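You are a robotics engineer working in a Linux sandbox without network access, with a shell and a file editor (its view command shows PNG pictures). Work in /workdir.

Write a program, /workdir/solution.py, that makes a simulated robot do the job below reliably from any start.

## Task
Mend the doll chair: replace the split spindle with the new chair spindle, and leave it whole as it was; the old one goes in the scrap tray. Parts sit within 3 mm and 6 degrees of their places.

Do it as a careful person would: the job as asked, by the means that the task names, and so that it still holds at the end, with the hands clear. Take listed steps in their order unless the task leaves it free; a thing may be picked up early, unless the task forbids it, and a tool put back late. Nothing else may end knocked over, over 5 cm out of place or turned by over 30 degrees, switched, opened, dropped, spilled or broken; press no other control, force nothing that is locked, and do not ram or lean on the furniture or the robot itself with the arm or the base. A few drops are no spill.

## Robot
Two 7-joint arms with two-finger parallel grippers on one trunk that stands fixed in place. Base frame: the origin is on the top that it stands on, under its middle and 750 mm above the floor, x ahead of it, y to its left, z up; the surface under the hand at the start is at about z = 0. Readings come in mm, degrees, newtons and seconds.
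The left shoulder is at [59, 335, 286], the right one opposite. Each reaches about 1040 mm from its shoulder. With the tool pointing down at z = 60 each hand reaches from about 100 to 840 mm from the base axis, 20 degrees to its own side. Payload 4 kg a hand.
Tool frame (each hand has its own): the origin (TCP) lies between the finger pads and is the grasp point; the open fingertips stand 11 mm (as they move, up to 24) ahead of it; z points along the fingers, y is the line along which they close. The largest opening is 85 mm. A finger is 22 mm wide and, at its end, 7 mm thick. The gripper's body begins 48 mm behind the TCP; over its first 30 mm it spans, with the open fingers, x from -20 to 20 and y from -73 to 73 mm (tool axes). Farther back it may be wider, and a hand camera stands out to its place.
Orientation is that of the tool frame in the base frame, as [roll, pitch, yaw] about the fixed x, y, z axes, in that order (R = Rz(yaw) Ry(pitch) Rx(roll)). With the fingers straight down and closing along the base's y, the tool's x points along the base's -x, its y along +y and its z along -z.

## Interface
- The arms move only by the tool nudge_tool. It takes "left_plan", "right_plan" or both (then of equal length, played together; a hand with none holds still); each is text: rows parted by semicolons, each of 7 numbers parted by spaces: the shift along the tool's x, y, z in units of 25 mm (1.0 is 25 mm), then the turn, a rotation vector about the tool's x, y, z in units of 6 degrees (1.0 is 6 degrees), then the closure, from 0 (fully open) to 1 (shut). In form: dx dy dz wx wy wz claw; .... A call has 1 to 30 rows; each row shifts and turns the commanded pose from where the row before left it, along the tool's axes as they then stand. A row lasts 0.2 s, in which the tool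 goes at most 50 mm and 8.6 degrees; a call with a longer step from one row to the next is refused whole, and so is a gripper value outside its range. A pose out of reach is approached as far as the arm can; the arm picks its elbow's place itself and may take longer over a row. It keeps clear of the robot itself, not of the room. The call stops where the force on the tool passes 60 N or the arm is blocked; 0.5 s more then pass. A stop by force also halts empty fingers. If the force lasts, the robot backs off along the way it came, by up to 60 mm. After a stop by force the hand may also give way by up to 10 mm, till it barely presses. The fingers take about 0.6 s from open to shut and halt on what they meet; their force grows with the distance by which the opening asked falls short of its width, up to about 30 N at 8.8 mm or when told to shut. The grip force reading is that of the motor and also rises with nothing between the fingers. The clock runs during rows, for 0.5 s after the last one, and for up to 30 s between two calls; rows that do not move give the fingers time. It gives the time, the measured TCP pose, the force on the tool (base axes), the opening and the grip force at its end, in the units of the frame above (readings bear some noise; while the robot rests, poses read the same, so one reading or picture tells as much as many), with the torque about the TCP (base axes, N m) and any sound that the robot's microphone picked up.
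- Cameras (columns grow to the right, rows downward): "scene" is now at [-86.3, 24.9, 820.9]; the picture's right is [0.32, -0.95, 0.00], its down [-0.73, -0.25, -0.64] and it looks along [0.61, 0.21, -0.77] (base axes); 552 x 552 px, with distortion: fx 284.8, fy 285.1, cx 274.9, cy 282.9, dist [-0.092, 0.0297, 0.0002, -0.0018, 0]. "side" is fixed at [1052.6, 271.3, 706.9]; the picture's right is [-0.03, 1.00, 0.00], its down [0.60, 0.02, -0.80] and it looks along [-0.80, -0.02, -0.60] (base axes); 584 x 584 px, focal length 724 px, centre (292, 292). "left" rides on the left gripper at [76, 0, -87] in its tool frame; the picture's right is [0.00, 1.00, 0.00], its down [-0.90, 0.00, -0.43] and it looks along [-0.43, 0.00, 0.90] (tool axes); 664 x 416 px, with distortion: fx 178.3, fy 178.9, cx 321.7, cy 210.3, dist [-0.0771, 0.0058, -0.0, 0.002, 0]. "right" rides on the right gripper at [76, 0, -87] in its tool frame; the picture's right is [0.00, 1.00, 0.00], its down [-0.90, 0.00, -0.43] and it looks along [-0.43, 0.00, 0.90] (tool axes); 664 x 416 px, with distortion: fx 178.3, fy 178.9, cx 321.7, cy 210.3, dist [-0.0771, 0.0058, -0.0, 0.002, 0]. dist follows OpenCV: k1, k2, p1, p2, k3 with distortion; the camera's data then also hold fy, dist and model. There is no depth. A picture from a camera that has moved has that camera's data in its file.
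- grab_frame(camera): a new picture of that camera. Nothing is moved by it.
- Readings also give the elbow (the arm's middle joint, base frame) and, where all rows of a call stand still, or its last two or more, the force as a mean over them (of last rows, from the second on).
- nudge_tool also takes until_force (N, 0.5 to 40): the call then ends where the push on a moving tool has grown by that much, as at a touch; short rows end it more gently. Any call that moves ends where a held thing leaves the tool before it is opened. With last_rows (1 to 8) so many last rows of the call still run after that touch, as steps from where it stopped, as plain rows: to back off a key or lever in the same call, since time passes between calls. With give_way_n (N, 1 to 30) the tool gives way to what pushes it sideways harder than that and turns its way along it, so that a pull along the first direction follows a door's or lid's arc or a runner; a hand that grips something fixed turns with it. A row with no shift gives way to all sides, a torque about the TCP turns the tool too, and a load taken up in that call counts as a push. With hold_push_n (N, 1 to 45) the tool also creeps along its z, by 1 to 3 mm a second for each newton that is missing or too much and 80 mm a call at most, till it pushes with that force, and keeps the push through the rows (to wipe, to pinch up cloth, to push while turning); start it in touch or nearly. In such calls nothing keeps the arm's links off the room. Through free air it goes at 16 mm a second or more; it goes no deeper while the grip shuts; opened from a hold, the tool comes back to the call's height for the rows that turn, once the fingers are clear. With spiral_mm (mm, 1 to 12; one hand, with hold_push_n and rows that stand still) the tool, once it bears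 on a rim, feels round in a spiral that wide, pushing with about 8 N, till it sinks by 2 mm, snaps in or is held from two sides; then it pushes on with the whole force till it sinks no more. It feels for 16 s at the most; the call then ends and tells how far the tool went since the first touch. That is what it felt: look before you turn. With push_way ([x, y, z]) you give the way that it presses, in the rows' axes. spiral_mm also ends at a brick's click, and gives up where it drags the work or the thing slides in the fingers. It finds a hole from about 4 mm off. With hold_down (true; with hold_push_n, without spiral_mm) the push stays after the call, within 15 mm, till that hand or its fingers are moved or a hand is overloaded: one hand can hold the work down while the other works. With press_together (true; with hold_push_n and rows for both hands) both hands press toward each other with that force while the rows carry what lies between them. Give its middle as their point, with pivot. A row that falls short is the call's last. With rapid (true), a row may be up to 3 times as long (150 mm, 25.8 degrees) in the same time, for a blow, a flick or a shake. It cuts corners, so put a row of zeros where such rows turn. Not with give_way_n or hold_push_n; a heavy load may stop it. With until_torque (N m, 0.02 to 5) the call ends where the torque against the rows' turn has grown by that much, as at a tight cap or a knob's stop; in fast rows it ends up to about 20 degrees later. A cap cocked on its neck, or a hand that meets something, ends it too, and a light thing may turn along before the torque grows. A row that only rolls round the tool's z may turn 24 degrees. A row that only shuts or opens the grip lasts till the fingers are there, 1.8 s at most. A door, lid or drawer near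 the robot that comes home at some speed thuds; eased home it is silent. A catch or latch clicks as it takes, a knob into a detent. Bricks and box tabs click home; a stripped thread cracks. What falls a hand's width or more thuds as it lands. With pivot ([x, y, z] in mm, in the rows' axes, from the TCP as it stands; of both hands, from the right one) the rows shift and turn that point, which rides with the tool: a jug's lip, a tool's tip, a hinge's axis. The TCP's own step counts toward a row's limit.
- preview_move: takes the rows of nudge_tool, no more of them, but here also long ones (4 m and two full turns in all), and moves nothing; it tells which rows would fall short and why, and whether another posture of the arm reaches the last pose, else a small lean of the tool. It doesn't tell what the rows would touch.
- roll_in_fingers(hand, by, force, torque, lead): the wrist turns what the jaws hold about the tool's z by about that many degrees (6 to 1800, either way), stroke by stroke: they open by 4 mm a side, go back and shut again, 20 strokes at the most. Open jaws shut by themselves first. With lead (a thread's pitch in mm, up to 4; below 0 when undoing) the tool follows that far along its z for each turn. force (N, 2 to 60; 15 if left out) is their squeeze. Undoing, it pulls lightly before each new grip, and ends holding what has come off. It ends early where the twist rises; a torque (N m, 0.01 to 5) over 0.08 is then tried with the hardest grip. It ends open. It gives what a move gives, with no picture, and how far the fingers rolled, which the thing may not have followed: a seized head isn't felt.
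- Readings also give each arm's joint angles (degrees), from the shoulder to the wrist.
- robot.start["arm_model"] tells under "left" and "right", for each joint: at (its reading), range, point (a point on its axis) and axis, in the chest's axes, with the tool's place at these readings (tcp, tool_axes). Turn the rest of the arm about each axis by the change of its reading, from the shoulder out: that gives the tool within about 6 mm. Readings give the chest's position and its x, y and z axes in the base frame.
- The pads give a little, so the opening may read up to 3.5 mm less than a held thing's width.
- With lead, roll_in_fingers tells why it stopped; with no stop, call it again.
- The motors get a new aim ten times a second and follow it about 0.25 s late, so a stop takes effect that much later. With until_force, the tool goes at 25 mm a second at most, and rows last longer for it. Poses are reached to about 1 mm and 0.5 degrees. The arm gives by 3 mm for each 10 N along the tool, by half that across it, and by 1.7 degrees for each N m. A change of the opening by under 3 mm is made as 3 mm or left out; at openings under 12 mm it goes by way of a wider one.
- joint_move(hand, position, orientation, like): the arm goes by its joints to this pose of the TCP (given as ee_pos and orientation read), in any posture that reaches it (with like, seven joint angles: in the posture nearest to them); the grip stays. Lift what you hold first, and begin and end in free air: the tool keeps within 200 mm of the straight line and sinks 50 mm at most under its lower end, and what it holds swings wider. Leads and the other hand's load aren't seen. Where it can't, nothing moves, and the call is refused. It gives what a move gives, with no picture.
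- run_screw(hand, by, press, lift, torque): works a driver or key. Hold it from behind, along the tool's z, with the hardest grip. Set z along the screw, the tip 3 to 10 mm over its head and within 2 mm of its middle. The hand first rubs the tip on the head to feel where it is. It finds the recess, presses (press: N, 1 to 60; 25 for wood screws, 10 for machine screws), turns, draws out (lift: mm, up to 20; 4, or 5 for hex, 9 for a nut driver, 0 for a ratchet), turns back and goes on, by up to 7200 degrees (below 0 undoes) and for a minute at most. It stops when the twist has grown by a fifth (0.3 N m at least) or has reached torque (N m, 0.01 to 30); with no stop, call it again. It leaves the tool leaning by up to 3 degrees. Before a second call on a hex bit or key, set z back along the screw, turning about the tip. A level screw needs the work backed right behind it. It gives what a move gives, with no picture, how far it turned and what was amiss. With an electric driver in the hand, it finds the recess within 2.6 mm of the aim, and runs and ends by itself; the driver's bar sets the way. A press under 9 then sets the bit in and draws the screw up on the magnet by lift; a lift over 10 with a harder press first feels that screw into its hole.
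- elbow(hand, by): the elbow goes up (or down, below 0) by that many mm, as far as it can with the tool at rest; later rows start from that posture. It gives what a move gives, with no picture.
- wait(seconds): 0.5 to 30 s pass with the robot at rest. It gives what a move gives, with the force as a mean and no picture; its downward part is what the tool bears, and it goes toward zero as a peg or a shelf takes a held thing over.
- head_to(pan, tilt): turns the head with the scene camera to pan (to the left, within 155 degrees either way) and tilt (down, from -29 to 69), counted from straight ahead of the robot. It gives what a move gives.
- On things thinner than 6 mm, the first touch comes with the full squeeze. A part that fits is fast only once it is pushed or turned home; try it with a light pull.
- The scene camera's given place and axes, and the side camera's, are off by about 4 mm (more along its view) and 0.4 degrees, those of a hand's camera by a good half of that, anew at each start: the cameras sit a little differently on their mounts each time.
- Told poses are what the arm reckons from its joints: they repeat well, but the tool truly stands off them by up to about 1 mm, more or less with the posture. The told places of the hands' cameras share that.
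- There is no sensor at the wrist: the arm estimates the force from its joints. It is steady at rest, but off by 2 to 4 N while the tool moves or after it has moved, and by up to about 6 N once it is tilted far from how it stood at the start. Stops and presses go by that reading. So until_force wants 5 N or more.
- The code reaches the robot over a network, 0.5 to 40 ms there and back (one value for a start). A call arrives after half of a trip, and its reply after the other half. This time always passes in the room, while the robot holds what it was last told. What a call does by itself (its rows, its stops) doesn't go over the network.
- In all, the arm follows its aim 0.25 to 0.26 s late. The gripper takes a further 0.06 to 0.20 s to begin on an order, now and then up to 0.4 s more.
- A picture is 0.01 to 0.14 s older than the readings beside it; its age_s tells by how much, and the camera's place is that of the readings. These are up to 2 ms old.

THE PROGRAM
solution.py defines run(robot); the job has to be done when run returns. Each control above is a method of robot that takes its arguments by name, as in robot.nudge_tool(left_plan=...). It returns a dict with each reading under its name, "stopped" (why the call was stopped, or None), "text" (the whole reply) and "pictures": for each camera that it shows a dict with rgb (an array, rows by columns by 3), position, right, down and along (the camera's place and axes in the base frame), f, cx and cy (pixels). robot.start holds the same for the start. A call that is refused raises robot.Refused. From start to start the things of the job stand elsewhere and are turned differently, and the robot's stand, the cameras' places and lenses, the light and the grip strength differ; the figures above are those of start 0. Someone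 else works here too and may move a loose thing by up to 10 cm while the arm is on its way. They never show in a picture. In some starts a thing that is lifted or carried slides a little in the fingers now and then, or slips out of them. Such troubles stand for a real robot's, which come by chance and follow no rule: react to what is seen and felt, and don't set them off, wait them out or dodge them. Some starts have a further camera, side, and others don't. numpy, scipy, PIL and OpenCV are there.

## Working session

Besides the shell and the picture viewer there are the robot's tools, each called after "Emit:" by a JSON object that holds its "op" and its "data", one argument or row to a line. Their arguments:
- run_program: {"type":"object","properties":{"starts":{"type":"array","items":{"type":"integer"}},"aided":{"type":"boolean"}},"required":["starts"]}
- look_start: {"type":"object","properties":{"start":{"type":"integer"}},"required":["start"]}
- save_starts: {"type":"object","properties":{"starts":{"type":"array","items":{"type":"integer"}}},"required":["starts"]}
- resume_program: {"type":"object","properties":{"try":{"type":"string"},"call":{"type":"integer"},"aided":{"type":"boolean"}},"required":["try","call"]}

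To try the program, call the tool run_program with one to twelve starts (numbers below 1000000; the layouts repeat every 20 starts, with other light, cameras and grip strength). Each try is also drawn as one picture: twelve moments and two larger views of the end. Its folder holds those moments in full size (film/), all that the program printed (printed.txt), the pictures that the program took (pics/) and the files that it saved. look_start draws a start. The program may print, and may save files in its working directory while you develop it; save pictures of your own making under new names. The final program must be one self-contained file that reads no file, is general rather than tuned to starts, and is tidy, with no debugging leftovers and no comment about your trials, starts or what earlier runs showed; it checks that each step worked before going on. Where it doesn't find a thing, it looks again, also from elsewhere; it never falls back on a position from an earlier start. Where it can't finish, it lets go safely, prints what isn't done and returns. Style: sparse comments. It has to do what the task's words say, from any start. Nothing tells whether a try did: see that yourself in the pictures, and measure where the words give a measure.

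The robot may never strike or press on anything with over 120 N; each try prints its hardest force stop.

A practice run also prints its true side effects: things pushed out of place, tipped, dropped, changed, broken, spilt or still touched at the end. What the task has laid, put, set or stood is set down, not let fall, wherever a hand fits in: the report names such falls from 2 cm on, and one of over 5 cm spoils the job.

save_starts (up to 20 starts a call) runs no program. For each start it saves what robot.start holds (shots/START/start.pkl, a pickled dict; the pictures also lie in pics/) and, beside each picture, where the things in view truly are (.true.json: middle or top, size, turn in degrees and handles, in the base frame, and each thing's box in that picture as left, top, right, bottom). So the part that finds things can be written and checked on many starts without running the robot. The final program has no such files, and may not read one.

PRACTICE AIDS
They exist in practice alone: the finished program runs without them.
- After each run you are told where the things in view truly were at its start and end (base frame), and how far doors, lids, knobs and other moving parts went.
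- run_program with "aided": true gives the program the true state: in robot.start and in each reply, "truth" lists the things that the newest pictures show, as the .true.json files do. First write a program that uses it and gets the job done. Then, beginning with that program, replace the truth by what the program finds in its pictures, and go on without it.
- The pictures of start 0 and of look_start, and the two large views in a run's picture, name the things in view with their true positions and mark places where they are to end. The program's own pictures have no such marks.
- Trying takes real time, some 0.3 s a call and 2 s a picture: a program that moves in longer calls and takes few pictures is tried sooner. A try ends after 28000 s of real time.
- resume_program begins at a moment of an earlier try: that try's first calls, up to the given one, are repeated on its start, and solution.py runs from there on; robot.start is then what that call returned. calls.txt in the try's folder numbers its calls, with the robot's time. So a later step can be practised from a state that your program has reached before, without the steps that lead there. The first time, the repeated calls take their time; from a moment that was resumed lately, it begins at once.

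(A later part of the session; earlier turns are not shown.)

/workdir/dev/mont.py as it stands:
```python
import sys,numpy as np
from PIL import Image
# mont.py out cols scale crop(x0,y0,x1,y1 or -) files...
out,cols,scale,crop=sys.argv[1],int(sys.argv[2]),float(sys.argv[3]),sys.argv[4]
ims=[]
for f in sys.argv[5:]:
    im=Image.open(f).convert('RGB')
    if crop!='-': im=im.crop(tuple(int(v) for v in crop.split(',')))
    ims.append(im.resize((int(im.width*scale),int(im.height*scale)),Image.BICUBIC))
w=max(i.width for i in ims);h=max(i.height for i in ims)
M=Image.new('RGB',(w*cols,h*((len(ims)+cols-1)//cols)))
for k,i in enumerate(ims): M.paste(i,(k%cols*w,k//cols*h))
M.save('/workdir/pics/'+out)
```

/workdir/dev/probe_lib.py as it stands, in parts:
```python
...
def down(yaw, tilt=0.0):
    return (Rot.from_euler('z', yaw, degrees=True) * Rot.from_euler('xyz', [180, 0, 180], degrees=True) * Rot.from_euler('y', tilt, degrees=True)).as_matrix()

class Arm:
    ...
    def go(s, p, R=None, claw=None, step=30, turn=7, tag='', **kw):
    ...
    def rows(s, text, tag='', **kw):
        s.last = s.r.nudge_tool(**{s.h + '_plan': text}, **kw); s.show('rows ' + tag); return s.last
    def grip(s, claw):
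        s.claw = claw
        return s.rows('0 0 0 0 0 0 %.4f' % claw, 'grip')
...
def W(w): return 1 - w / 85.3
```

Emit:
{"op": "run_program", "data": {
  "starts": [0],
  "aided": true
}}

```text
start 0: the program ran to its end; ended at 86 s after 84 calls; force stops 3, the hardest at 88 N; side effects: none; picture: runs/003_start0/film.png
truly, at the start (base frame, mm): doll chair middle [594.0, 217.0, 122.0], turned 54.0 degrees; chair spindle middle [536.0, 223.0, 154.0], turned 54.0 degrees; chair spindle middle [571.0, 433.0, 71.0], turned 63.0 degrees; chair spindle middle [572.0, 271.0, 154.0], turned 54.0 degrees; crest rail middle [554.0, 247.0, 218.0], turned 54.0 degrees; walnut finial middle [518.0, 199.0, 243.0], turned 54.0 degrees; walnut finial middle [590.0, 295.0, 243.0], turned 54.0 degrees; split spindle middle [554.0, 247.0, 154.0], turned 54.0 degrees; chair scrap top [459.0, 346.0, 5.0], turned 130.0 degrees; oil bottle middle [407.0, -25.0, 45.0], turned 45.0 degrees; scrap tray middle [459.0, 346.0, 15.0], turned 130.0 degrees; wax brush middle [353.0, -80.0, 20.0], turned 45.0 degrees; spindle holder middle [571.0, 433.0, 10.0], turned 63.0 degrees; oak gift tray middle [213.0, 53.0, 15.0], turned 45.0 degrees
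truly, at the end (base frame, mm): doll chair middle [435.0, 126.0, 122.0], turned 54.0 degrees; chair spindle middle [377.0, 132.0, 154.0], turned 60.0 degrees; chair spindle middle [571.0, 433.0, 71.0], turned 63.0 degrees; chair spindle middle [413.0, 180.0, 154.0], turned 55.0 degrees; crest rail middle [395.0, 156.0, 218.0], turned 54.0 degrees; walnut finial middle [360.0, 107.0, 243.0], turned 54.0 degrees; walnut finial middle [430.0, 204.0, 243.0], turned 68.0 degrees; split spindle middle [395.0, 156.0, 154.0], turned 56.0 degrees; chair scrap top [459.0, 346.0, 5.0], turned 130.0 degrees; scrap tray middle [459.0, 346.0, 15.0], turned 130.0 degrees; oil bottle middle [407.0, -25.0, 45.0], turned 45.0 degrees; spindle holder middle [571.0, 433.0, 10.0], turned 63.0 degrees; wax brush middle [353.0, -80.0, 20.0], turned 45.0 degrees; oak gift tray middle [213.0, 53.0, 15.0], turned 45.0 degrees
218.0] 54.0 0
     T split spindle [395.0, 156.0, 154.0] 56.0 0
     T spindle holder [571.0, 433.0, 10.0] 63.0 0
go  -> [330. 290. 300.] t 62.0 [321.7, 290.3, 289.1] [175.7, -2.8, 54.0] F [1.3, 2.1, 1.9] T [-0.22, 0.18, -0.07] w 0.0 22.5 None
go  -> [330. 290.  50.] t 64.3 [343.5, 289.9, 39.0] [175.9, -2.7, 53.9] F [1.6, 1.8, 1.3] T [-0.13, 0.07, -0.03] w 0.0 22.0 None
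go  -> [330.  290.   30.5] t 65.6 [345.2, 289.7, 24.4] [175.9, -2.7, 53.9] F [-0.5, 0.9, 11.8] T [0.06, 0.18, -0.07] w 0.0 22.3 None
rows grip t 67.5 [345.1, 289.5, 24.5] [175.9, -2.7, 53.9] F [1.4, 0.4, 0.3] T [0.14, 0.1, -0.05] w 44.9 0.0 None
go  -> [330. 290.  90.] t 68.5 [339.9, 289.4, 79.9] [175.8, -2.8, 54.0] F [1.9, 0.0, -1.2] T [0.16, 0.28, 0.04] w 44.9 0.1 None
     T crest rail [395.0, 156.0, 218.0] 54.0 0
go  -> [330. 290. 300.] t 70.4 [321.6, 290.5, 289.1] [175.8, -2.8, 53.9] F [1.6, 1.6, -0.6] T [-0.14, 0.24, 0.11] w 44.9 0.1 None
go  -> [505.8 282.7 290. ] t 73.7 [498.0, 283.5, 293.6] [177.2, 4.2, 143.8] F [1.1, 1.3, 0.3] T [-0.18, 0.1, -0.04] w 44.9 0.1 None
go  -> [554. 247. 290.] t 76.8 [546.0, 248.3, 297.2] [176.3, -2.8, 53.7] F [2.0, 1.1, 1.1] T [0.07, 0.12, -0.1] w 34.7 0.0 None
go  -> [554. 247. 205.] t 79.3 [553.5, 248.1, 213.6] [176.2, -2.8, 53.9] F [1.6, -0.1, 1.2] T [0.25, 0.2, 0.12] w 34.7 0.2 None
rows grip t 80.2 [553.4, 248.1, 213.6] [176.2, -2.8, 53.9] F [1.6, 0.0, 1.0] T [0.24, 0.21, 0.13] w 0.0 24.1 None
go  -> [554. 247. 210.] t 80.9 [553.3, 248.2, 218.8] [176.2, -2.8, 53.9] F [0.6, 0.4, 0.6] T [0.08, 0.05, 0.13] w 0.0 24.2 None
go  -> [554. 247. 216.] t 81.8 [552.4, 247.8, 224.4] [176.2, -2.8, 53.9] F [2.4, 1.2, 1.0] T [-0.16, 0.43, 0.02] w 0.0 24.2 None
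go  -> [554. 247. 225.] t 82.7 [551.8, 247.9, 233.2] [176.2, -2.8, 53.9] F [2.0, -0.4, -0.9] T [0.1, 0.42, 0.02] w 0.0 24.2 None
go  -> [554. 247. 240.] t 83.8 [550.8, 248.2, 248.6] [176.2, -2.8, 53.9] F [1.5, 0.1, -0.6] T [-0.19, 0.42, -0.01] w 0.0 24.4 None
     T doll chair [435.0, 126.0, 122.0] 54.0 0
     T chair spindle [377.0, 132.0, 154.0] 60.0 0
     T chair spindle [571.0, 433.0, 71.0] 63.0 0
     T chair spindle [413.0, 180.0, 154.0] 55.0 0
     T split spindle [395.0, 156.0, 154.0] 56.0 0
     T spindle holder [571.0, 433.0, 10.0] 63.0 0
go  -> [554. 247. 300.] t 84.7 [545.4, 248.2, 308.5] [175.9, -2.9, 54.0] F [1.2, -0.1, -0.8] T [0.06, -0.09, -0.18] w 0.0 24.1 None
go  -> [554. 247. 380.] t 85.9 [538.4, 248.2, 387.7] [175.9, -2.9, 54.0] F [1.1, 0.6, 0.1] T [-0.08, 0.33, 0.07] w 0.0 24.1 None
```

```bash
cd /workdir/runs/003_start0; cut -c1-230 printed.txt | head -42
```

```text
go  -> [554. 247. 330.] t 3.0 [554.2, 246.1, 329.6] [180.0, 0.0, 143.5] F [2.0, -0.4, 1.4] T [0.07, 0.23, 0.06] w 85.3 0.0 None
go  -> [554. 247. 330.] t 6.0 [554.0, 247.3, 329.8] [-179.8, -0.1, 53.5] F [1.6, 0.2, 0.8] T [0.15, 0.03, -0.09] w 85.3 0.0 None
wait t 7.0 [553.9, 246.4, 329.7] [-179.9, -0.2, 53.7] F [2.5, 0.6, 0.7] T [0.05, 0.2, -0.07] w 85.3 0.0 None
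wait t 8.6 [553.9, 246.4, 329.6] [-179.9, -0.2, 53.7] F [2.4, 0.5, 0.6] T [0.06, 0.19, -0.05] w 85.3 0.1 None
go  -> [554.3 247.  330. ] t 9.2 [553.9, 246.4, 329.6] [-179.9, -0.2, 53.7] F [2.5, 0.6, 0.4] T [0.05, 0.2, -0.06] w 85.3 0.1 None
go  -> [554.6 247.  330. ] t 9.9 [554.9, 246.9, 329.7] [-179.9, -0.2, 53.7] F [2.3, 0.8, -1.4] T [0.02, 0.14, -0.02] w 85.3 0.0 None
go  -> [554.9 247.  330. ] t 10.7 [554.8, 246.9, 329.5] [-179.9, -0.2, 53.7] F [2.3, 0.7, -1.3] T [0.03, 0.1, -0.02] w 85.3 0.1 None
go  -> [555.2 247.  330. ] t 11.4 [554.8, 246.9, 329.6] [-179.9, -0.2, 53.7] F [2.3, 0.6, -1.3] T [0.03, 0.12, -0.03] w 85.3 0.2 None
go  -> [555.5 247.  330. ] t 12.1 [554.8, 246.9, 329.6] [-179.9, -0.2, 53.7] F [2.2, 0.6, -1.3] T [0.03, 0.1, -0.02] w 85.3 0.1 None
go  -> [555.8 247.  330. ] t 12.8 [555.8, 247.1, 329.6] [-179.9, -0.2, 53.7] F [2.8, 0.7, -1.8] T [0.0, 0.25, 0.05] w 85.3 0.0 None
go  -> [555.5 247.  330. ] t 13.5 [555.8, 247.1, 329.5] [-179.9, -0.2, 53.7] F [2.8, 0.7, -1.8] T [0.0, 0.24, 0.03] w 85.3 0.0 None
go  -> [555.2 247.  330. ] t 14.2 [554.9, 246.8, 329.6] [-179.9, -0.2, 53.7] F [2.6, 0.6, -0.4] T [0.05, 0.27, 0.03] w 85.3 0.1 None
go  -> [554.9 247.  330. ] t 14.9 [555.0, 246.9, 329.7] [-179.9, -0.2, 53.7] F [2.5, 0.7, -0.4] T [0.04, 0.27, 0.02] w 85.3 0.1 None
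go  -> [554.6 247.  330. ] t 15.6 [555.0, 246.9, 329.6] [-179.9, -0.2, 53.7] F [2.6, 0.6, -0.4] T [0.03, 0.28, 0.02] w 85.3 0.0 None
go  -> [554.3 247.  330. ] t 16.3 [553.8, 246.3, 329.3] [-179.9, -0.2, 53.7] F [1.6, 0.6, -0.1] T [0.05, 0.12, 0.01] w 85.3 0.0 None
go  -> [554. 247. 330.] t 17.0 [553.9, 246.3, 329.5] [-179.9, -0.2, 53.7] F [1.6, 0.6, -0.1] T [0.06, 0.15, 0.0] w 85.3 0.1 None
go  -> [589.7 295.2 290. ] t 18.1 [589.7, 295.2, 289.8] [-179.8, 0.0, 53.7] F [1.8, -0.3, 1.4] T [0.2, 0.3, 0.02] w 45.2 0.0 None
go  -> [589.7 295.2 258. ] t 19.4 [589.7, 294.9, 257.5] [-179.8, -0.2, 53.7] F [0.2, 1.3, 0.1] T [-0.09, 0.12, -0.03] w 45.2 0.1 None
rows grip t 20.5 [589.7, 295.3, 257.4] [-179.8, -0.2, 53.7] F [0.9, 1.7, 0.0] T [0.0, 0.07, 0.0] w 20.7 29.3 None
go  -> [589.7 295.2 300. ] t 22.2 [589.4, 294.7, 300.4] [-179.8, 0.0, 53.6] F [1.5, 0.7, -4.1] T [0.11, 0.33, -0.1] w 21.1 29.6 None
go  -> [420. 200. 300.] t 24.1 [419.0, 199.3, 299.5] [-179.9, -0.1, 53.6] F [1.5, 0.5, -2.9] T [0.0, 0.26, -0.09] w 21.1 29.6 None
go  -> [420. 200.  45.] t 25.7 [425.0, 198.5, 206.2] [178.8, -1.1, 53.7] F [1.1, 1.1, -2.3] T [0.18, 0.19, -0.11] w 20.7 28.7 stopped in row 6 (left hand): the force on the tool passed its limit at 74 N (the readings are from afte
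go  -> [420.  200.   26.5] t 27.6 [426.3, 198.9, 206.6] [178.5, -1.4, 53.6] F [2.8, 1.9, -0.4] T [0.12, 0.64, -0.16] w 20.7 28.8 stopped in row 7 (left hand): the force on the tool passed its limit at 71 N (the readings are from a
rows grip t 28.9 [425.9, 198.9, 206.6] [178.6, -1.4, 53.6] F [0.8, 0.6, -0.4] T [0.01, 0.24, -0.14] w 45.2 0.1 None
go  -> [420. 200.  70.] t 29.9 [430.7, 199.5, 206.5] [175.6, -3.0, 54.0] F [0.7, 0.3, 3.1] T [0.15, 0.06, 0.01] w 45.2 0.1 stopped in row 3 (left hand): the force on the tool passed its limit at 88 N (the readings are from after t
     T walnut finial [360.0, 107.0, 243.0] 54.0 0
     T walnut finial [430.0, 204.0, 243.0] 68.0 0
go  -> [420. 200. 300.] t 31.4 [411.9, 200.2, 297.1] [175.8, -2.7, 54.0] F [1.9, 0.0, 0.6] T [0.28, 0.29, -0.06] w 45.2 0.1 None
go  -> [518.3 198.8 290. ] t 32.7 [510.8, 200.1, 294.5] [176.0, -2.6, 54.0] F [1.1, -0.3, -0.2] T [0.22, 0.13, -0.15] w 45.2 0.1 None
go  -> [518.3 198.8 258. ] t 34.0 [513.2, 200.0, 262.4] [175.9, -2.7, 54.0] F [2.2, -0.3, 0.9] T [0.34, 0.49, 0.13] w 45.2 0.1 None
rows grip t 35.1 [513.0, 199.9, 263.6] [175.9, -2.7, 54.0] F [1.9, -1.2, 1.4] T [0.47, 0.45, 0.12] w 0.0 24.3 None
go  -> [518.3 198.8 300. ] t 36.8 [509.6, 200.0, 305.6] [175.9, -2.7, 54.0] F [0.5, 0.5, -0.4] T [0.23, 0.01, -0.03] w 0.0 24.4 None
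go  -> [330. 400. 300.] t 39.3 [320.3, 400.4, 288.0] [175.7, -2.7, 54.0] F [0.9, 2.0, 0.4] T [-0.23, -0.08, 0.1] w 0.0 24.6 None
go  -> [330. 400.  45.] t 41.8 [342.7, 399.5, 34.6] [176.0, -2.7, 54.0] F [1.1, 0.5, 0.4] T [0.02, 0.27, -0.1] w 0.0 24.0 None
go  -> [330.  400.   26.5] t 43.1 [344.3, 400.1, 24.6] [176.0, -2.6, 54.0] F [-0.8, 2.7, 21.8] T [-0.15, 0.61, -0.17] w 0.0 24.1 None
rows grip t 45.1 [343.8, 400.4, 24.6] [175.8, -2.8, 53.9] F [1.0, 0.0, 0.9] T [0.12, 0.09, -0.23] w 44.5 0.1 None
go  -> [330. 400.  70.] t 46.0 [340.7, 399.2, 60.3] [175.7, -2.8, 53.9] F [2.1, 1.3, 0.2] T [-0.09, 0.2, 0.09] w 44.5 0.0 None
     T walnut finial [360.0, 107.0, 243.0] 54.0 0
     T walnut finial [430.0, 204.0, 243.0] 68.0 0
go  -> [330. 400. 300.] t 48.2 [321.1, 400.5, 288.5] [175.8, -2.8, 53.9] F [0.9, 1.0, -0.1] T [-0.01, 0.11, 0.03] w 44.5 0.2 None
go  -> [554. 247. 290.] t 50.7 [546.3, 247.9, 298.4] [176.0, -2.8, 53.9] F [0.8, 0.3, -1.0] T [0.06, 0.12, 0.1] w 44.5 0.1 None
go  -> [554. 247. 236.] t 52.4 [550.8, 248.4, 244.5] [175.9, -2.7, 53.9] F [0.5, -0.2, 0.7] T [-0.1, -0.09, 0.04] w 44.5 0.1 None
```

View /workdir/runs/003_start0/film.png

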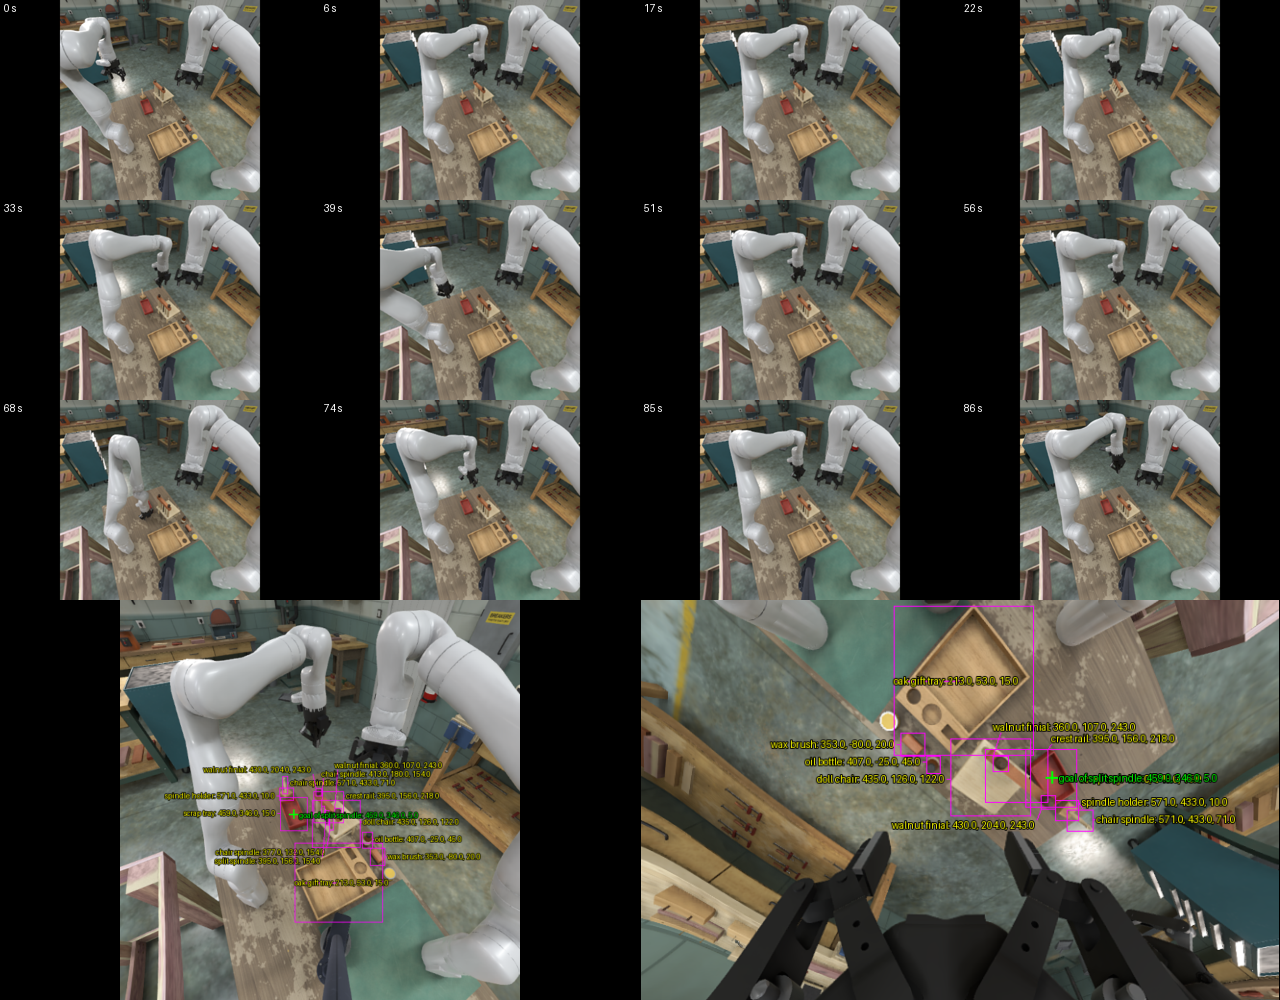

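```bash
cd /workdir/runs/003_start0; ls pics | grep left.png | head -4; cat calls.txt | sed -n 14,26p; python3 -c "
import pickle
S=pickle.load(open('shots.pkl','rb'))
for s in S[:3]:
    print(s['p'])
    for t in s['truth']:
        if any(n in t['name'] for n in ('chair','finial','rail','spindle')): print('   ',t['name'],t.get('centre'),t['yaw'],t.get('tilt'),t.get('foot_top_z'))
"; cd pics; python3 /workdir/dev/mont.py a.png 2 2 122,76,522,356 $(ls *left.png | sed -n 2,3p)
```

```text
000_left.png
021_left.png
026_left.png
033_left.png
14 15.6 s nudge_tool
15 16.3 s nudge_tool
16 17.0 s nudge_tool
17 18.1 s nudge_tool
18 18.1 s grab_frame
19 19.4 s nudge_tool
20 20.5 s nudge_tool
21 22.2 s nudge_tool
22 22.2 s grab_frame
23 24.1 s nudge_tool
24 25.7 s nudge_tool
25 27.6 s nudge_tool
26 28.9 s nudge_tool
[589.7 295.2 289.8]
    doll chair [594.0, 217.0, 122.0] 54.0 0 [0.0, 243.0]
    chair spindle [536.0, 223.0, 154.0] 54.0 0 [91.0, 217.0]
    chair spindle [571.0, 433.0, 71.0] 63.0 0 [8.0, 134.0]
    chair spindle [572.0, 271.0, 154.0] 54.0 0 [91.0, 217.0]
    crest rail [554.0, 247.0, 218.0] 54.0 0 [205.0, 231.0]
    walnut finial [518.0, 199.0, 243.0] 54.0 0 [231.0, 254.0]
    walnut finial [590.0, 295.0, 243.0] 54.0 0 [231.0, 254.0]
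    split spindle [554.0, 247.0, 154.0] 54.0 0 [91.0, 217.0]
    chair scrap None 130.0 None None
    spindle holder [571.0, 433.0, 10.0] 63.0 0 [0.0, 20.0]
[589.4 294.7 300.4]
    doll chair [615.0, 258.0, 148.0] 49.0 22 [2.0, 293.0]
    chair spindle [551.0, 258.0, 169.0] 49.0 22 [108.0, 230.0]
    chair spindle [571.0, 433.0, 71.0] 63.0 0 [8.0, 134.0]
    chair spindle [588.0, 300.0, 191.0] 49.0 22 [130.0, 252.0]
    crest rail [557.0, 259.0, 240.0] 49.0 22 [198.0, 281.0]
    walnut finial [515.0, 209.0, 241.0] 49.0 22 [226.0, 256.0]
    walnut finial [589.0, 293.0, 285.0] 53.0 22 [270.0, 300.0]
    split spindle [570.0, 279.0, 180.0] 49.0 22 [119.0, 241.0]
    chair scrap None 130.0 None None
    spindle holder [571.0, 433.0, 10.0] 63.0 0 [0.0, 20.0]
[430.7 199.5 206.5]
    doll chair [435.0, 126.0, 122.0] 54.0 0 [0.0, 243.0]
    chair spindle [377.0, 132.0, 154.0] 60.0 0 [91.0, 217.0]
    chair spindle [571.0, 433.0, 71.0] 63.0 0 [8.0, 134.0]
    chair spindle [413.0, 180.0, 154.0] 55.0 0 [91.0, 217.0]
    crest rail [395.0, 156.0, 218.0] 54.0 0 [205.0, 231.0]
    walnut finial [360.0, 107.0, 243.0] 54.0 0 [231.0, 254.0]
    walnut finial [430.0, 204.0, 243.0] 68.0 0 [231.0, 254.0]
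    split spindle [395.0, 156.0, 154.0] 56.0 0 [91.0, 217.0]
    chair scrap None 130.0 None None
    spindle holder [571.0, 433.0, 10.0] 63.0 0 [0.0, 20.0]
```

View /workdir/pics/a.png

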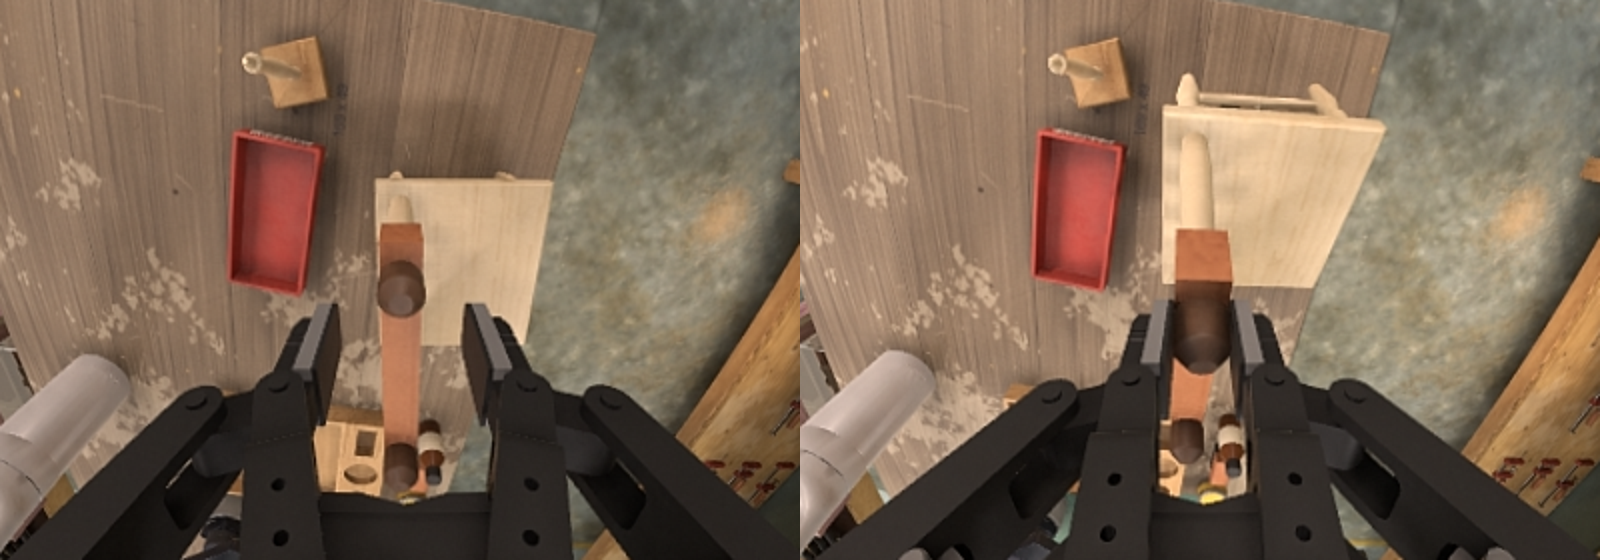

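```bash
cd /workdir/dev && cat > p3.py <<'E'
def run(robot):
    a = Arm(robot); a.claw = 1
    def tr():
        o = robot.grab_frame(camera='side')
        print('    ', [(t['name'][:6], t['centre'], t['yaw'], t['tilt']) for t in o['truth'] if t['name'] in ('doll chair', 'walnut finial', 'crest rail')])
    for i in range(9):
        a.rows('0 0 -0.08 0 0 0 1; 0 0 0 0 0 0 1; 0 0 0 0 0 0 1; 0 0 0 0 0 0 1'); tr()
E
cat probe_lib.py p3.py > ../solution.py
```

```text
(no output)
```

Emit:
{"op": "resume_program", "data": {
  "try": "003_start0",
  "call": 20,
  "aided": true
}}

```text
start 0: the program ran to its end; ended at 32 s after 18 calls; force stops 0; side effects: chair finial1 is still touched; picture: runs/004_start0/film.png
truly, at the start (base frame, mm): doll chair middle [594.0, 217.0, 122.0], turned 54.0 degrees; chair spindle middle [536.0, 223.0, 154.0], turned 54.0 degrees; chair spindle middle [571.0, 433.0, 71.0], turned 63.0 degrees; chair spindle middle [572.0, 271.0, 154.0], turned 54.0 degrees; crest rail middle [554.0, 247.0, 218.0], turned 54.0 degrees; walnut finial middle [518.0, 199.0, 243.0], turned 54.0 degrees; walnut finial middle [590.0, 295.0, 243.0], turned 54.0 degrees; split spindle middle [554.0, 247.0, 154.0], turned 54.0 degrees; chair scrap top [459.0, 346.0, 5.0], turned 130.0 degrees; oil bottle middle [407.0, -25.0, 45.0], turned 45.0 degrees; scrap tray middle [459.0, 346.0, 15.0], turned 130.0 degrees; wax brush middle [353.0, -80.0, 20.0], turned 45.0 degrees; spindle holder middle [571.0, 433.0, 10.0], turned 63.0 degrees; oak gift tray middle [213.0, 53.0, 15.0], turned 45.0 degrees
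truly, at the end (base frame, mm): doll chair middle [600.0, 232.0, 131.0], turned 50.0 degrees; chair spindle middle [539.0, 238.0, 159.0], turned 50.0 degrees; chair spindle middle [571.0, 433.0, 71.0], turned 63.0 degrees; chair spindle middle [578.0, 283.0, 169.0], turned 50.0 degrees; crest rail middle [553.0, 252.0, 227.0], turned 50.0 degrees; walnut finial middle [512.0, 204.0, 243.0], turned 50.0 degrees; walnut finial middle [589.0, 294.0, 261.0], turned 53.0 degrees; split spindle middle [559.0, 260.0, 164.0], turned 50.0 degrees; chair scrap top [459.0, 346.0, 5.0], turned 130.0 degrees; spindle holder middle [571.0, 433.0, 10.0], turned 63.0 degrees; scrap tray middle [459.0, 346.0, 15.0], turned 130.0 degrees; oil bottle middle [407.0, -25.0, 45.0], turned 45.0 degrees; wax brush middle [353.0, -80.0, 20.0], turned 45.0 degrees; oak gift tray middle [213.0, 53.0, 15.0], turned 45.0 degrees
.0], 54.0, 1), ('crest ', [554.0, 247.0, 219.0], 54.0, 1), ('walnut', [518.0, 198.0, 243.0], 54.0, 1), ('walnut', [589.0, 295.0, 244.0], 54.0, 0)]
rows  t 23.1 [589.4, 294.9, 260.8] [180.0, 0.0, 53.6] F [0.8, 1.1, -2.6] T [-0.04, 0.12, 0.0] w 20.7 29.8 None
     [('doll c', [595.0, 219.0, 123.0], 53.0, 2), ('crest ', [554.0, 247.0, 220.0], 53.0, 2), ('walnut', [517.0, 199.0, 243.0], 53.0, 2), ('walnut', [589.0, 295.0, 246.0], 53.0, 1)]
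rows  t 24.4 [589.2, 295.0, 262.7] [180.0, 0.0, 53.6] F [1.2, 1.2, -3.6] T [0.02, 0.2, 0.06] w 20.7 29.6 None
     [('doll c', [596.0, 221.0, 124.0], 53.0, 2), ('crest ', [554.0, 248.0, 221.0], 53.0, 2), ('walnut', [517.0, 199.0, 243.0], 53.0, 2), ('walnut', [589.0, 295.0, 248.0], 53.0, 2)]
rows  t 25.7 [589.4, 295.0, 264.5] [-179.9, 0.0, 53.6] F [0.5, 1.1, -3.5] T [0.09, 0.12, 0.02] w 20.7 30.0 None
     [('doll c', [596.0, 222.0, 125.0], 52.0, 3), ('crest ', [553.0, 249.0, 222.0], 52.0, 3), ('walnut', [516.0, 200.0, 243.0], 52.0, 3), ('walnut', [589.0, 295.0, 250.0], 53.0, 3)]
rows  t 27.0 [589.4, 295.1, 266.4] [-179.9, 0.0, 53.6] F [0.1, 0.7, -3.0] T [0.14, 0.07, -0.06] w 20.7 30.2 None
     [('doll c', [597.0, 224.0, 126.0], 52.0, 4), ('crest ', [553.0, 249.0, 223.0], 52.0, 4), ('walnut', [515.0, 201.0, 243.0], 52.0, 4), ('walnut', [589.0, 295.0, 252.0], 53.0, 4)]
rows  t 28.4 [589.2, 295.4, 268.5] [-179.9, 0.0, 53.6] F [1.7, 0.4, -4.4] T [0.23, 0.4, -0.11] w 20.7 29.9 None
     [('doll c', [597.0, 226.0, 127.0], 51.0, 5), ('crest ', [553.0, 250.0, 224.0], 51.0, 5), ('walnut', [515.0, 201.0, 243.0], 51.0, 5), ('walnut', [589.0, 295.0, 254.0], 53.0, 5)]
rows  t 29.7 [589.3, 295.5, 270.4] [180.0, 0.0, 53.6] F [1.2, 1.5, -3.9] T [0.09, 0.38, -0.12] w 20.7 29.8 None
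     [('doll c', [598.0, 228.0, 128.0], 51.0, 6), ('crest ', [553.0, 251.0, 225.0], 51.0, 6), ('walnut', [514.0, 202.0, 243.0], 51.0, 6), ('walnut', [589.0, 295.0, 256.0], 53.0, 6)]
rows  t 31.0 [589.4, 295.4, 272.4] [-179.9, 0.0, 53.6] F [0.4, 1.3, -3.9] T [0.14, 0.22, -0.17] w 20.7 30.0 None
     [('doll c', [599.0, 229.0, 129.0], 50.0, 7), ('crest ', [553.0, 251.0, 226.0], 50.0, 7), ('walnut', [513.0, 203.0, 243.0], 50.0, 7), ('walnut', [589.0, 295.0, 258.0], 53.0, 7)]
rows  t 32.3 [589.2, 294.5, 276.1] [-179.9, 0.0, 53.6] F [1.2, -1.1, -4.5] T [0.52, 0.24, -0.04] w 20.7 30.1 None
     [('doll c', [600.0, 232.0, 131.0], 50.0, 9), ('crest ', [553.0, 252.0, 227.0], 50.0, 9), ('walnut', [512.0, 204.0, 243.0], 50.0, 9), ('walnut', [589.0, 294.0, 261.0], 53.0, 9)]
```

```bash
cd /workdir/dev && cat > p3.py <<'E'
def run(robot):
    a = Arm(robot); a.claw = 1
    def tr():
        o = robot.grab_frame(camera='side')
        print('    ', [(t['name'][:6], t['centre'], t['yaw'], t['tilt']) for t in o['truth'] if t['name'] in ('doll chair', 'walnut finial', 'crest rail')])
    for i in range(6):
        s = 1 if i % 2 == 0 else -1
        a.rows(';'.join(['0 0 -0.02 0 0 %f 1' % (s * 1.4)] * 5)); tr()
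E
cat probe_lib.py p3.py > ../solution.py
```

```text
(no output)
```

Emit:
{"op": "resume_program", "data": {
  "try": "003_start0",
  "call": 20,
  "aided": true
}}

```text
start 0: the program ran to its end; ended at 30 s after 12 calls; force stops 0; side effects: chair finial1 is still touched; chair split does not stay where it was left; picture: runs/005_start0/film.png
truly, at the start (base frame, mm): doll chair middle [594.0, 217.0, 122.0], turned 54.0 degrees; chair spindle middle [536.0, 223.0, 154.0], turned 54.0 degrees; chair spindle middle [571.0, 433.0, 71.0], turned 63.0 degrees; chair spindle middle [572.0, 271.0, 154.0], turned 54.0 degrees; crest rail middle [554.0, 247.0, 218.0], turned 54.0 degrees; walnut finial middle [518.0, 199.0, 243.0], turned 54.0 degrees; walnut finial middle [590.0, 295.0, 243.0], turned 54.0 degrees; split spindle middle [554.0, 247.0, 154.0], turned 54.0 degrees; chair scrap top [459.0, 346.0, 5.0], turned 130.0 degrees; oil bottle middle [407.0, -25.0, 45.0], turned 45.0 degrees; scrap tray middle [459.0, 346.0, 15.0], turned 130.0 degrees; wax brush middle [353.0, -80.0, 20.0], turned 45.0 degrees; spindle holder middle [571.0, 433.0, 10.0], turned 63.0 degrees; oak gift tray middle [213.0, 53.0, 15.0], turned 45.0 degrees
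truly, at the end (base frame, mm): doll chair middle [594.0, 229.0, 130.0], turned 47.0 degrees; chair spindle middle [535.0, 237.0, 159.0], turned 47.0 degrees; chair spindle middle [571.0, 433.0, 71.0], turned 63.0 degrees; chair spindle middle [575.0, 281.0, 167.0], turned 47.0 degrees; crest rail middle [551.0, 253.0, 227.0], turned 47.0 degrees; walnut finial middle [509.0, 206.0, 244.0], turned 47.0 degrees; walnut finial middle [590.0, 294.0, 259.0], turned 54.0 degrees; split spindle middle [555.0, 259.0, 163.0], turned 47.0 degrees; chair scrap top [459.0, 346.0, 5.0], turned 130.0 degrees; spindle holder middle [571.0, 433.0, 10.0], turned 63.0 degrees; scrap tray middle [459.0, 346.0, 15.0], turned 130.0 degrees; oil bottle middle [407.0, -25.0, 45.0], turned 45.0 degrees; wax brush middle [353.0, -80.0, 20.0], turned 45.0 degrees; oak gift tray middle [213.0, 53.0, 15.0], turned 45.0 degrees
rows  t 22.7 [589.5, 294.9, 260.2] [-179.8, -0.2, 11.6] F [0.8, -0.1, -3.0] T [0.33, 0.1, -0.17] w 20.7 29.8 None
     [('doll c', [554.0, 228.0, 123.0], 20.0, 1), ('crest ', [534.0, 274.0, 220.0], 20.0, 1), ('walnut', [477.0, 253.0, 243.0], 20.0, 1), ('walnut', [590.0, 295.0, 246.0], 12.0, 1)]
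rows  t 24.2 [589.5, 295.4, 263.3] [-179.8, -0.2, 53.4] F [1.6, 0.8, -2.9] T [-0.03, 0.21, -0.09] w 20.7 29.1 None
     [('doll c', [595.0, 222.0, 125.0], 53.0, 2), ('crest ', [554.0, 248.0, 221.0], 53.0, 2), ('walnut', [517.0, 200.0, 244.0], 53.0, 2), ('walnut', [590.0, 295.0, 249.0], 53.0, 2)]
rows  t 25.8 [589.9, 295.7, 266.0] [-179.8, -0.2, 11.6] F [1.5, -0.6, -4.0] T [0.21, 0.11, -0.07] w 20.7 29.3 None
     [('doll c', [556.0, 232.0, 126.0], 17.0, 4), ('crest ', [534.0, 278.0, 222.0], 17.0, 4), ('walnut', [476.0, 259.0, 243.0], 17.0, 4), ('walnut', [590.0, 295.0, 252.0], 12.0, 4)]
rows  t 27.3 [589.7, 294.9, 268.0] [-179.8, 0.1, 53.5] F [0.4, 0.0, -2.1] T [-0.1, 0.11, -0.11] w 20.7 29.3 None
     [('doll c', [593.0, 225.0, 127.0], 50.0, 4), ('crest ', [552.0, 251.0, 224.0], 50.0, 4), ('walnut', [512.0, 204.0, 244.0], 50.0, 4), ('walnut', [590.0, 295.0, 253.0], 54.0, 4)]
rows  t 28.8 [590.1, 295.4, 270.6] [-179.8, -0.1, 11.6] F [1.2, 1.1, -3.1] T [0.12, 0.25, -0.05] w 20.7 29.9 None
     [('doll c', [558.0, 235.0, 129.0], 15.0, 7), ('crest ', [535.0, 281.0, 224.0], 15.0, 7), ('walnut', [475.0, 265.0, 242.0], 15.0, 7), ('walnut', [590.0, 295.0, 256.0], 13.0, 7)]
rows  t 30.3 [589.8, 294.7, 273.1] [-179.9, -0.2, 53.6] F [0.1, 0.3, -3.1] T [0.22, 0.08, -0.13] w 20.7 29.9 None
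     [('doll c', [594.0, 229.0, 130.0], 47.0, 7), ('crest ', [551.0, 253.0, 227.0], 47.0, 7), ('walnut', [509.0, 206.0, 244.0], 47.0, 7), ('walnut', [590.0, 294.0, 259.0], 54.0, 7)]
```

```bash
cd /workdir/dev && cat > p3.py <<'E'
def run(robot):
    a = Arm(robot); a.claw = 1
    def tr():
        o = robot.grab_frame(camera='side')
        print('    ', [(t['name'][:6], t['centre'], t['yaw'], t['tilt']) for t in o['truth'] if t['name'] in ('doll chair', 'walnut finial')][::2])
    for s in (1, 1, 1, 1, -1, -1, -1, -1, -1, -1, 1, 1):
        a.rows(';'.join(['0 0 0 0 0 %f 1' % (s * .5)] * 2)); tr()
E
cat probe_lib.py p3.py > ../solution.py
```

```text
(no output)
```

Emit:
{"op": "resume_program", "data": {
  "try": "003_start0",
  "call": 20,
  "aided": true
}}

```text
start 0: the program ran to its end; ended at 33 s after 24 calls; force stops 0; side effects: chair finial1 is still touched; picture: runs/006_start0/film.png
truly, at the start (base frame, mm): doll chair middle [594.0, 217.0, 122.0], turned 54.0 degrees; chair spindle middle [536.0, 223.0, 154.0], turned 54.0 degrees; chair spindle middle [571.0, 433.0, 71.0], turned 63.0 degrees; chair spindle middle [572.0, 271.0, 154.0], turned 54.0 degrees; crest rail middle [554.0, 247.0, 218.0], turned 54.0 degrees; walnut finial middle [518.0, 199.0, 243.0], turned 54.0 degrees; walnut finial middle [590.0, 295.0, 243.0], turned 54.0 degrees; split spindle middle [554.0, 247.0, 154.0], turned 54.0 degrees; chair scrap top [459.0, 346.0, 5.0], turned 130.0 degrees; oil bottle middle [407.0, -25.0, 45.0], turned 45.0 degrees; scrap tray middle [459.0, 346.0, 15.0], turned 130.0 degrees; wax brush middle [353.0, -80.0, 20.0], turned 45.0 degrees; spindle holder middle [571.0, 433.0, 10.0], turned 63.0 degrees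; oak gift tray middle [213.0, 53.0, 15.0], turned 45.0 degrees
truly, at the end (base frame, mm): doll chair middle [593.0, 217.0, 122.0], turned 53.0 degrees; chair spindle middle [535.0, 224.0, 154.0], turned 53.0 degrees; chair spindle middle [571.0, 433.0, 71.0], turned 63.0 degrees; chair spindle middle [572.0, 271.0, 154.0], turned 53.0 degrees; crest rail middle [553.0, 247.0, 218.0], turned 53.0 degrees; walnut finial middle [517.0, 200.0, 243.0], turned 53.0 degrees; walnut finial middle [590.0, 295.0, 243.0], turned 49.0 degrees; split spindle middle [553.0, 248.0, 154.0], turned 53.0 degrees; chair scrap top [459.0, 346.0, 5.0], turned 130.0 degrees; spindle holder middle [571.0, 433.0, 10.0], turned 63.0 degrees; scrap tray middle [459.0, 346.0, 15.0], turned 130.0 degrees; oil bottle middle [407.0, -25.0, 45.0], turned 45.0 degrees; wax brush middle [353.0, -80.0, 20.0], turned 45.0 degrees; oak gift tray middle [213.0, 53.0, 15.0], turned 45.0 degrees
rows  t 21.4 [589.8, 295.1, 257.4] [-179.9, -0.1, 47.5] F [1.3, 0.7, 0.8] T [0.07, 0.23, 0.07] w 20.7 30.4 None
     [('doll c', [594.0, 217.0, 122.0], 53.0, 0), ('walnut', [590.0, 295.0, 243.0], 48.0, 0)]
rows  t 23.1 [589.9, 295.0, 257.5] [-179.8, -0.1, 41.4] F [1.1, 0.6, 0.2] T [0.17, 0.21, 0.09] w 20.7 30.0 None
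     [('doll c', [594.0, 217.0, 122.0], 53.0, 0), ('walnut', [590.0, 295.0, 243.0], 41.0, 0)]
rows  t 24.0 [589.7, 295.0, 258.1] [-179.9, -0.3, 35.5] F [1.5, 1.7, 0.2] T [-0.05, 0.13, 0.05] w 20.7 29.4 None
     [('doll c', [593.0, 217.0, 122.0], 52.0, 0), ('walnut', [590.0, 295.0, 244.0], 34.0, 0)]
rows  t 24.9 [589.7, 295.1, 258.5] [-179.8, 0.1, 29.7] F [1.8, 1.9, 0.2] T [0.07, 0.03, 0.03] w 20.7 29.4 None
     [('doll c', [591.0, 217.0, 122.0], 51.0, 0), ('walnut', [590.0, 295.0, 244.0], 28.0, 0)]
rows  t 25.8 [589.7, 294.6, 258.5] [-179.9, -0.2, 35.3] F [0.9, 0.0, -1.8] T [0.24, 0.09, -0.07] w 20.7 30.0 None
     [('doll c', [591.0, 217.0, 122.0], 51.0, 0), ('walnut', [590.0, 294.0, 244.0], 33.0, 0)]
rows  t 26.7 [590.1, 295.2, 257.9] [180.0, -0.1, 41.4] F [2.1, 1.4, 0.7] T [0.28, 0.35, -0.23] w 20.7 30.1 None
     [('doll c', [592.0, 217.0, 122.0], 51.0, 0), ('walnut', [590.0, 295.0, 243.0], 39.0, 0)]
rows  t 27.6 [589.7, 295.0, 257.9] [-179.8, -0.1, 47.7] F [2.0, -0.5, 0.3] T [0.2, 0.32, -0.18] w 20.7 30.0 None
     [('doll c', [592.0, 217.0, 122.0], 52.0, 0), ('walnut', [590.0, 295.0, 243.0], 45.0, 0)]
rows  t 28.5 [589.4, 295.0, 258.2] [-179.8, 0.0, 53.5] F [0.4, 0.6, -0.6] T [0.04, 0.08, -0.2] w 20.7 29.7 None
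     [('doll c', [592.0, 217.0, 122.0], 52.0, 0), ('walnut', [589.0, 295.0, 244.0], 50.0, 0)]
rows  t 29.4 [590.1, 295.2, 258.2] [-179.6, -0.1, 59.3] F [0.1, 1.4, 0.4] T [0.09, 0.16, -0.16] w 20.7 29.9 None
     [('doll c', [593.0, 218.0, 122.0], 53.0, 0), ('walnut', [590.0, 295.0, 244.0], 55.0, 0)]
rows  t 31.1 [589.6, 295.1, 258.1] [-179.9, 0.0, 65.4] F [0.2, 1.6, 0.2] T [0.11, -0.02, -0.16] w 20.7 29.5 None
     [('doll c', [593.0, 217.0, 122.0], 53.0, 0), ('walnut', [590.0, 295.0, 244.0], 61.0, 0)]
rows  t 32.0 [589.2, 295.3, 258.5] [179.8, -0.1, 59.5] F [1.0, 0.9, 0.3] T [0.01, -0.1, -0.02] w 20.7 29.7 None
     [('doll c', [593.0, 217.0, 122.0], 53.0, 0), ('walnut', [589.0, 295.0, 244.0], 55.0, 0)]
rows  t 32.9 [589.6, 295.4, 258.3] [179.8, -0.1, 53.6] F [2.7, 0.2, -0.5] T [0.08, 0.18, -0.09] w 20.7 30.1 None
     [('doll c', [593.0, 217.0, 122.0], 53.0, 0), ('walnut', [590.0, 295.0, 243.0], 49.0, 0)]
```

```bash
cd /workdir; cat runs/006*/printed.txt | cut -c1-200 | head -14
```

```text
rows  t 21.4 [589.8, 295.1, 257.4] [-179.9, -0.1, 47.5] F [1.3, 0.7, 0.8] T [0.07, 0.23, 0.07] w 20.7 30.4 None
     [('doll c', [594.0, 217.0, 122.0], 53.0, 0), ('walnut', [590.0, 295.0, 243.0], 48.0, 0)]
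rows  t 23.1 [589.9, 295.0, 257.5] [-179.8, -0.1, 41.4] F [1.1, 0.6, 0.2] T [0.17, 0.21, 0.09] w 20.7 30.0 None
     [('doll c', [594.0, 217.0, 122.0], 53.0, 0), ('walnut', [590.0, 295.0, 243.0], 41.0, 0)]
rows  t 24.0 [589.7, 295.0, 258.1] [-179.9, -0.3, 35.5] F [1.5, 1.7, 0.2] T [-0.05, 0.13, 0.05] w 20.7 29.4 None
     [('doll c', [593.0, 217.0, 122.0], 52.0, 0), ('walnut', [590.0, 295.0, 244.0], 34.0, 0)]
rows  t 24.9 [589.7, 295.1, 258.5] [-179.8, 0.1, 29.7] F [1.8, 1.9, 0.2] T [0.07, 0.03, 0.03] w 20.7 29.4 None
     [('doll c', [591.0, 217.0, 122.0], 51.0, 0), ('walnut', [590.0, 295.0, 244.0], 28.0, 0)]
rows  t 25.8 [589.7, 294.6, 258.5] [-179.9, -0.2, 35.3] F [0.9, 0.0, -1.8] T [0.24, 0.09, -0.07] w 20.7 30.0 None
     [('doll c', [591.0, 217.0, 122.0], 51.0, 0), ('walnut', [590.0, 294.0, 244.0], 33.0, 0)]
rows  t 26.7 [590.1, 295.2, 257.9] [180.0, -0.1, 41.4] F [2.1, 1.4, 0.7] T [0.28, 0.35, -0.23] w 20.7 30.1 None
     [('doll c', [592.0, 217.0, 122.0], 51.0, 0), ('walnut', [590.0, 295.0, 243.0], 39.0, 0)]
rows  t 27.6 [589.7, 295.0, 257.9] [-179.8, -0.1, 47.7] F [2.0, -0.5, 0.3] T [0.2, 0.32, -0.18] w 20.7 30.0 None
     [('doll c', [592.0, 217.0, 122.0], 52.0, 0), ('walnut', [590.0, 295.0, 243.0], 45.0, 0)]
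```

```bash
cd /workdir/dev && cat > p3.py <<'E'
def run(robot):
    a = Arm(robot); a.show = lambda t: None
    Z = np.array([0, 0, 1.])
    def tr():
        o = robot.grab_frame(camera='side')
        T = o['truth']
        f = max([t for t in T if t['name'] == 'walnut finial'], key=lambda t: t['centre'][1])
        r = [t for t in T if t['name'] == 'crest rail'][0]
        c = [t for t in T if t['name'] == 'doll chair'][0]
        return f, r, c
    def trial(name, R, z=258, w=0, off=(0, 0, 0), push=0, n=6, lift=6):
        f, r, c = tr(); p = np.array(f['centre']) * [1, 1, 0] + off
        a.go(p + 290 * Z, R, claw=W(35)); a.go(p + z * Z, step=15)
        a.grip(W(w)); gf = a.last['left_finger_force']; F0 = a.last['left_force']
        if push: a.go(p + (z - push) * Z, step=2)
        a.go(p + (z + lift) * Z, step=(lift + push) / n)
        f, r, c = tr()
        print(name, 'grip', gf, 'finial', f['centre'], f['tilt'], 'rail', r['centre'], 'chair tilt', c['tilt'], c['yaw'], F0, a.last['left_force'], a.last['left_orientation'], 'OFF' if r['centre'][2] < 219.5 else 'stuck')
        a.go(p + z * Z, step=2); a.grip(W(35))
    A = down(53.5 - 180); B = down(53.5 - 90); C = down(53.5 - 135)
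    a.go(a.cp, A)
    trial('A', A); trial('A', A); trial('A light', A, w=19.5); trial('A high', A, z=266); trial('A push', A, push=4); trial('A fast', A, n=1)
    trial('A x+', A, off=(1, 0, 0)); trial('A x-', A, off=(-1, 0, 0))
    trial('C', C)
    trial('B', B); trial('B', B); trial('B light', B, w=19.5); trial('B high', B, z=266); trial('B push', B, push=4); trial('B fast', B, n=1)
E
cat probe_lib.py p3.py > ../solution.py
```

```text
(no output)
```

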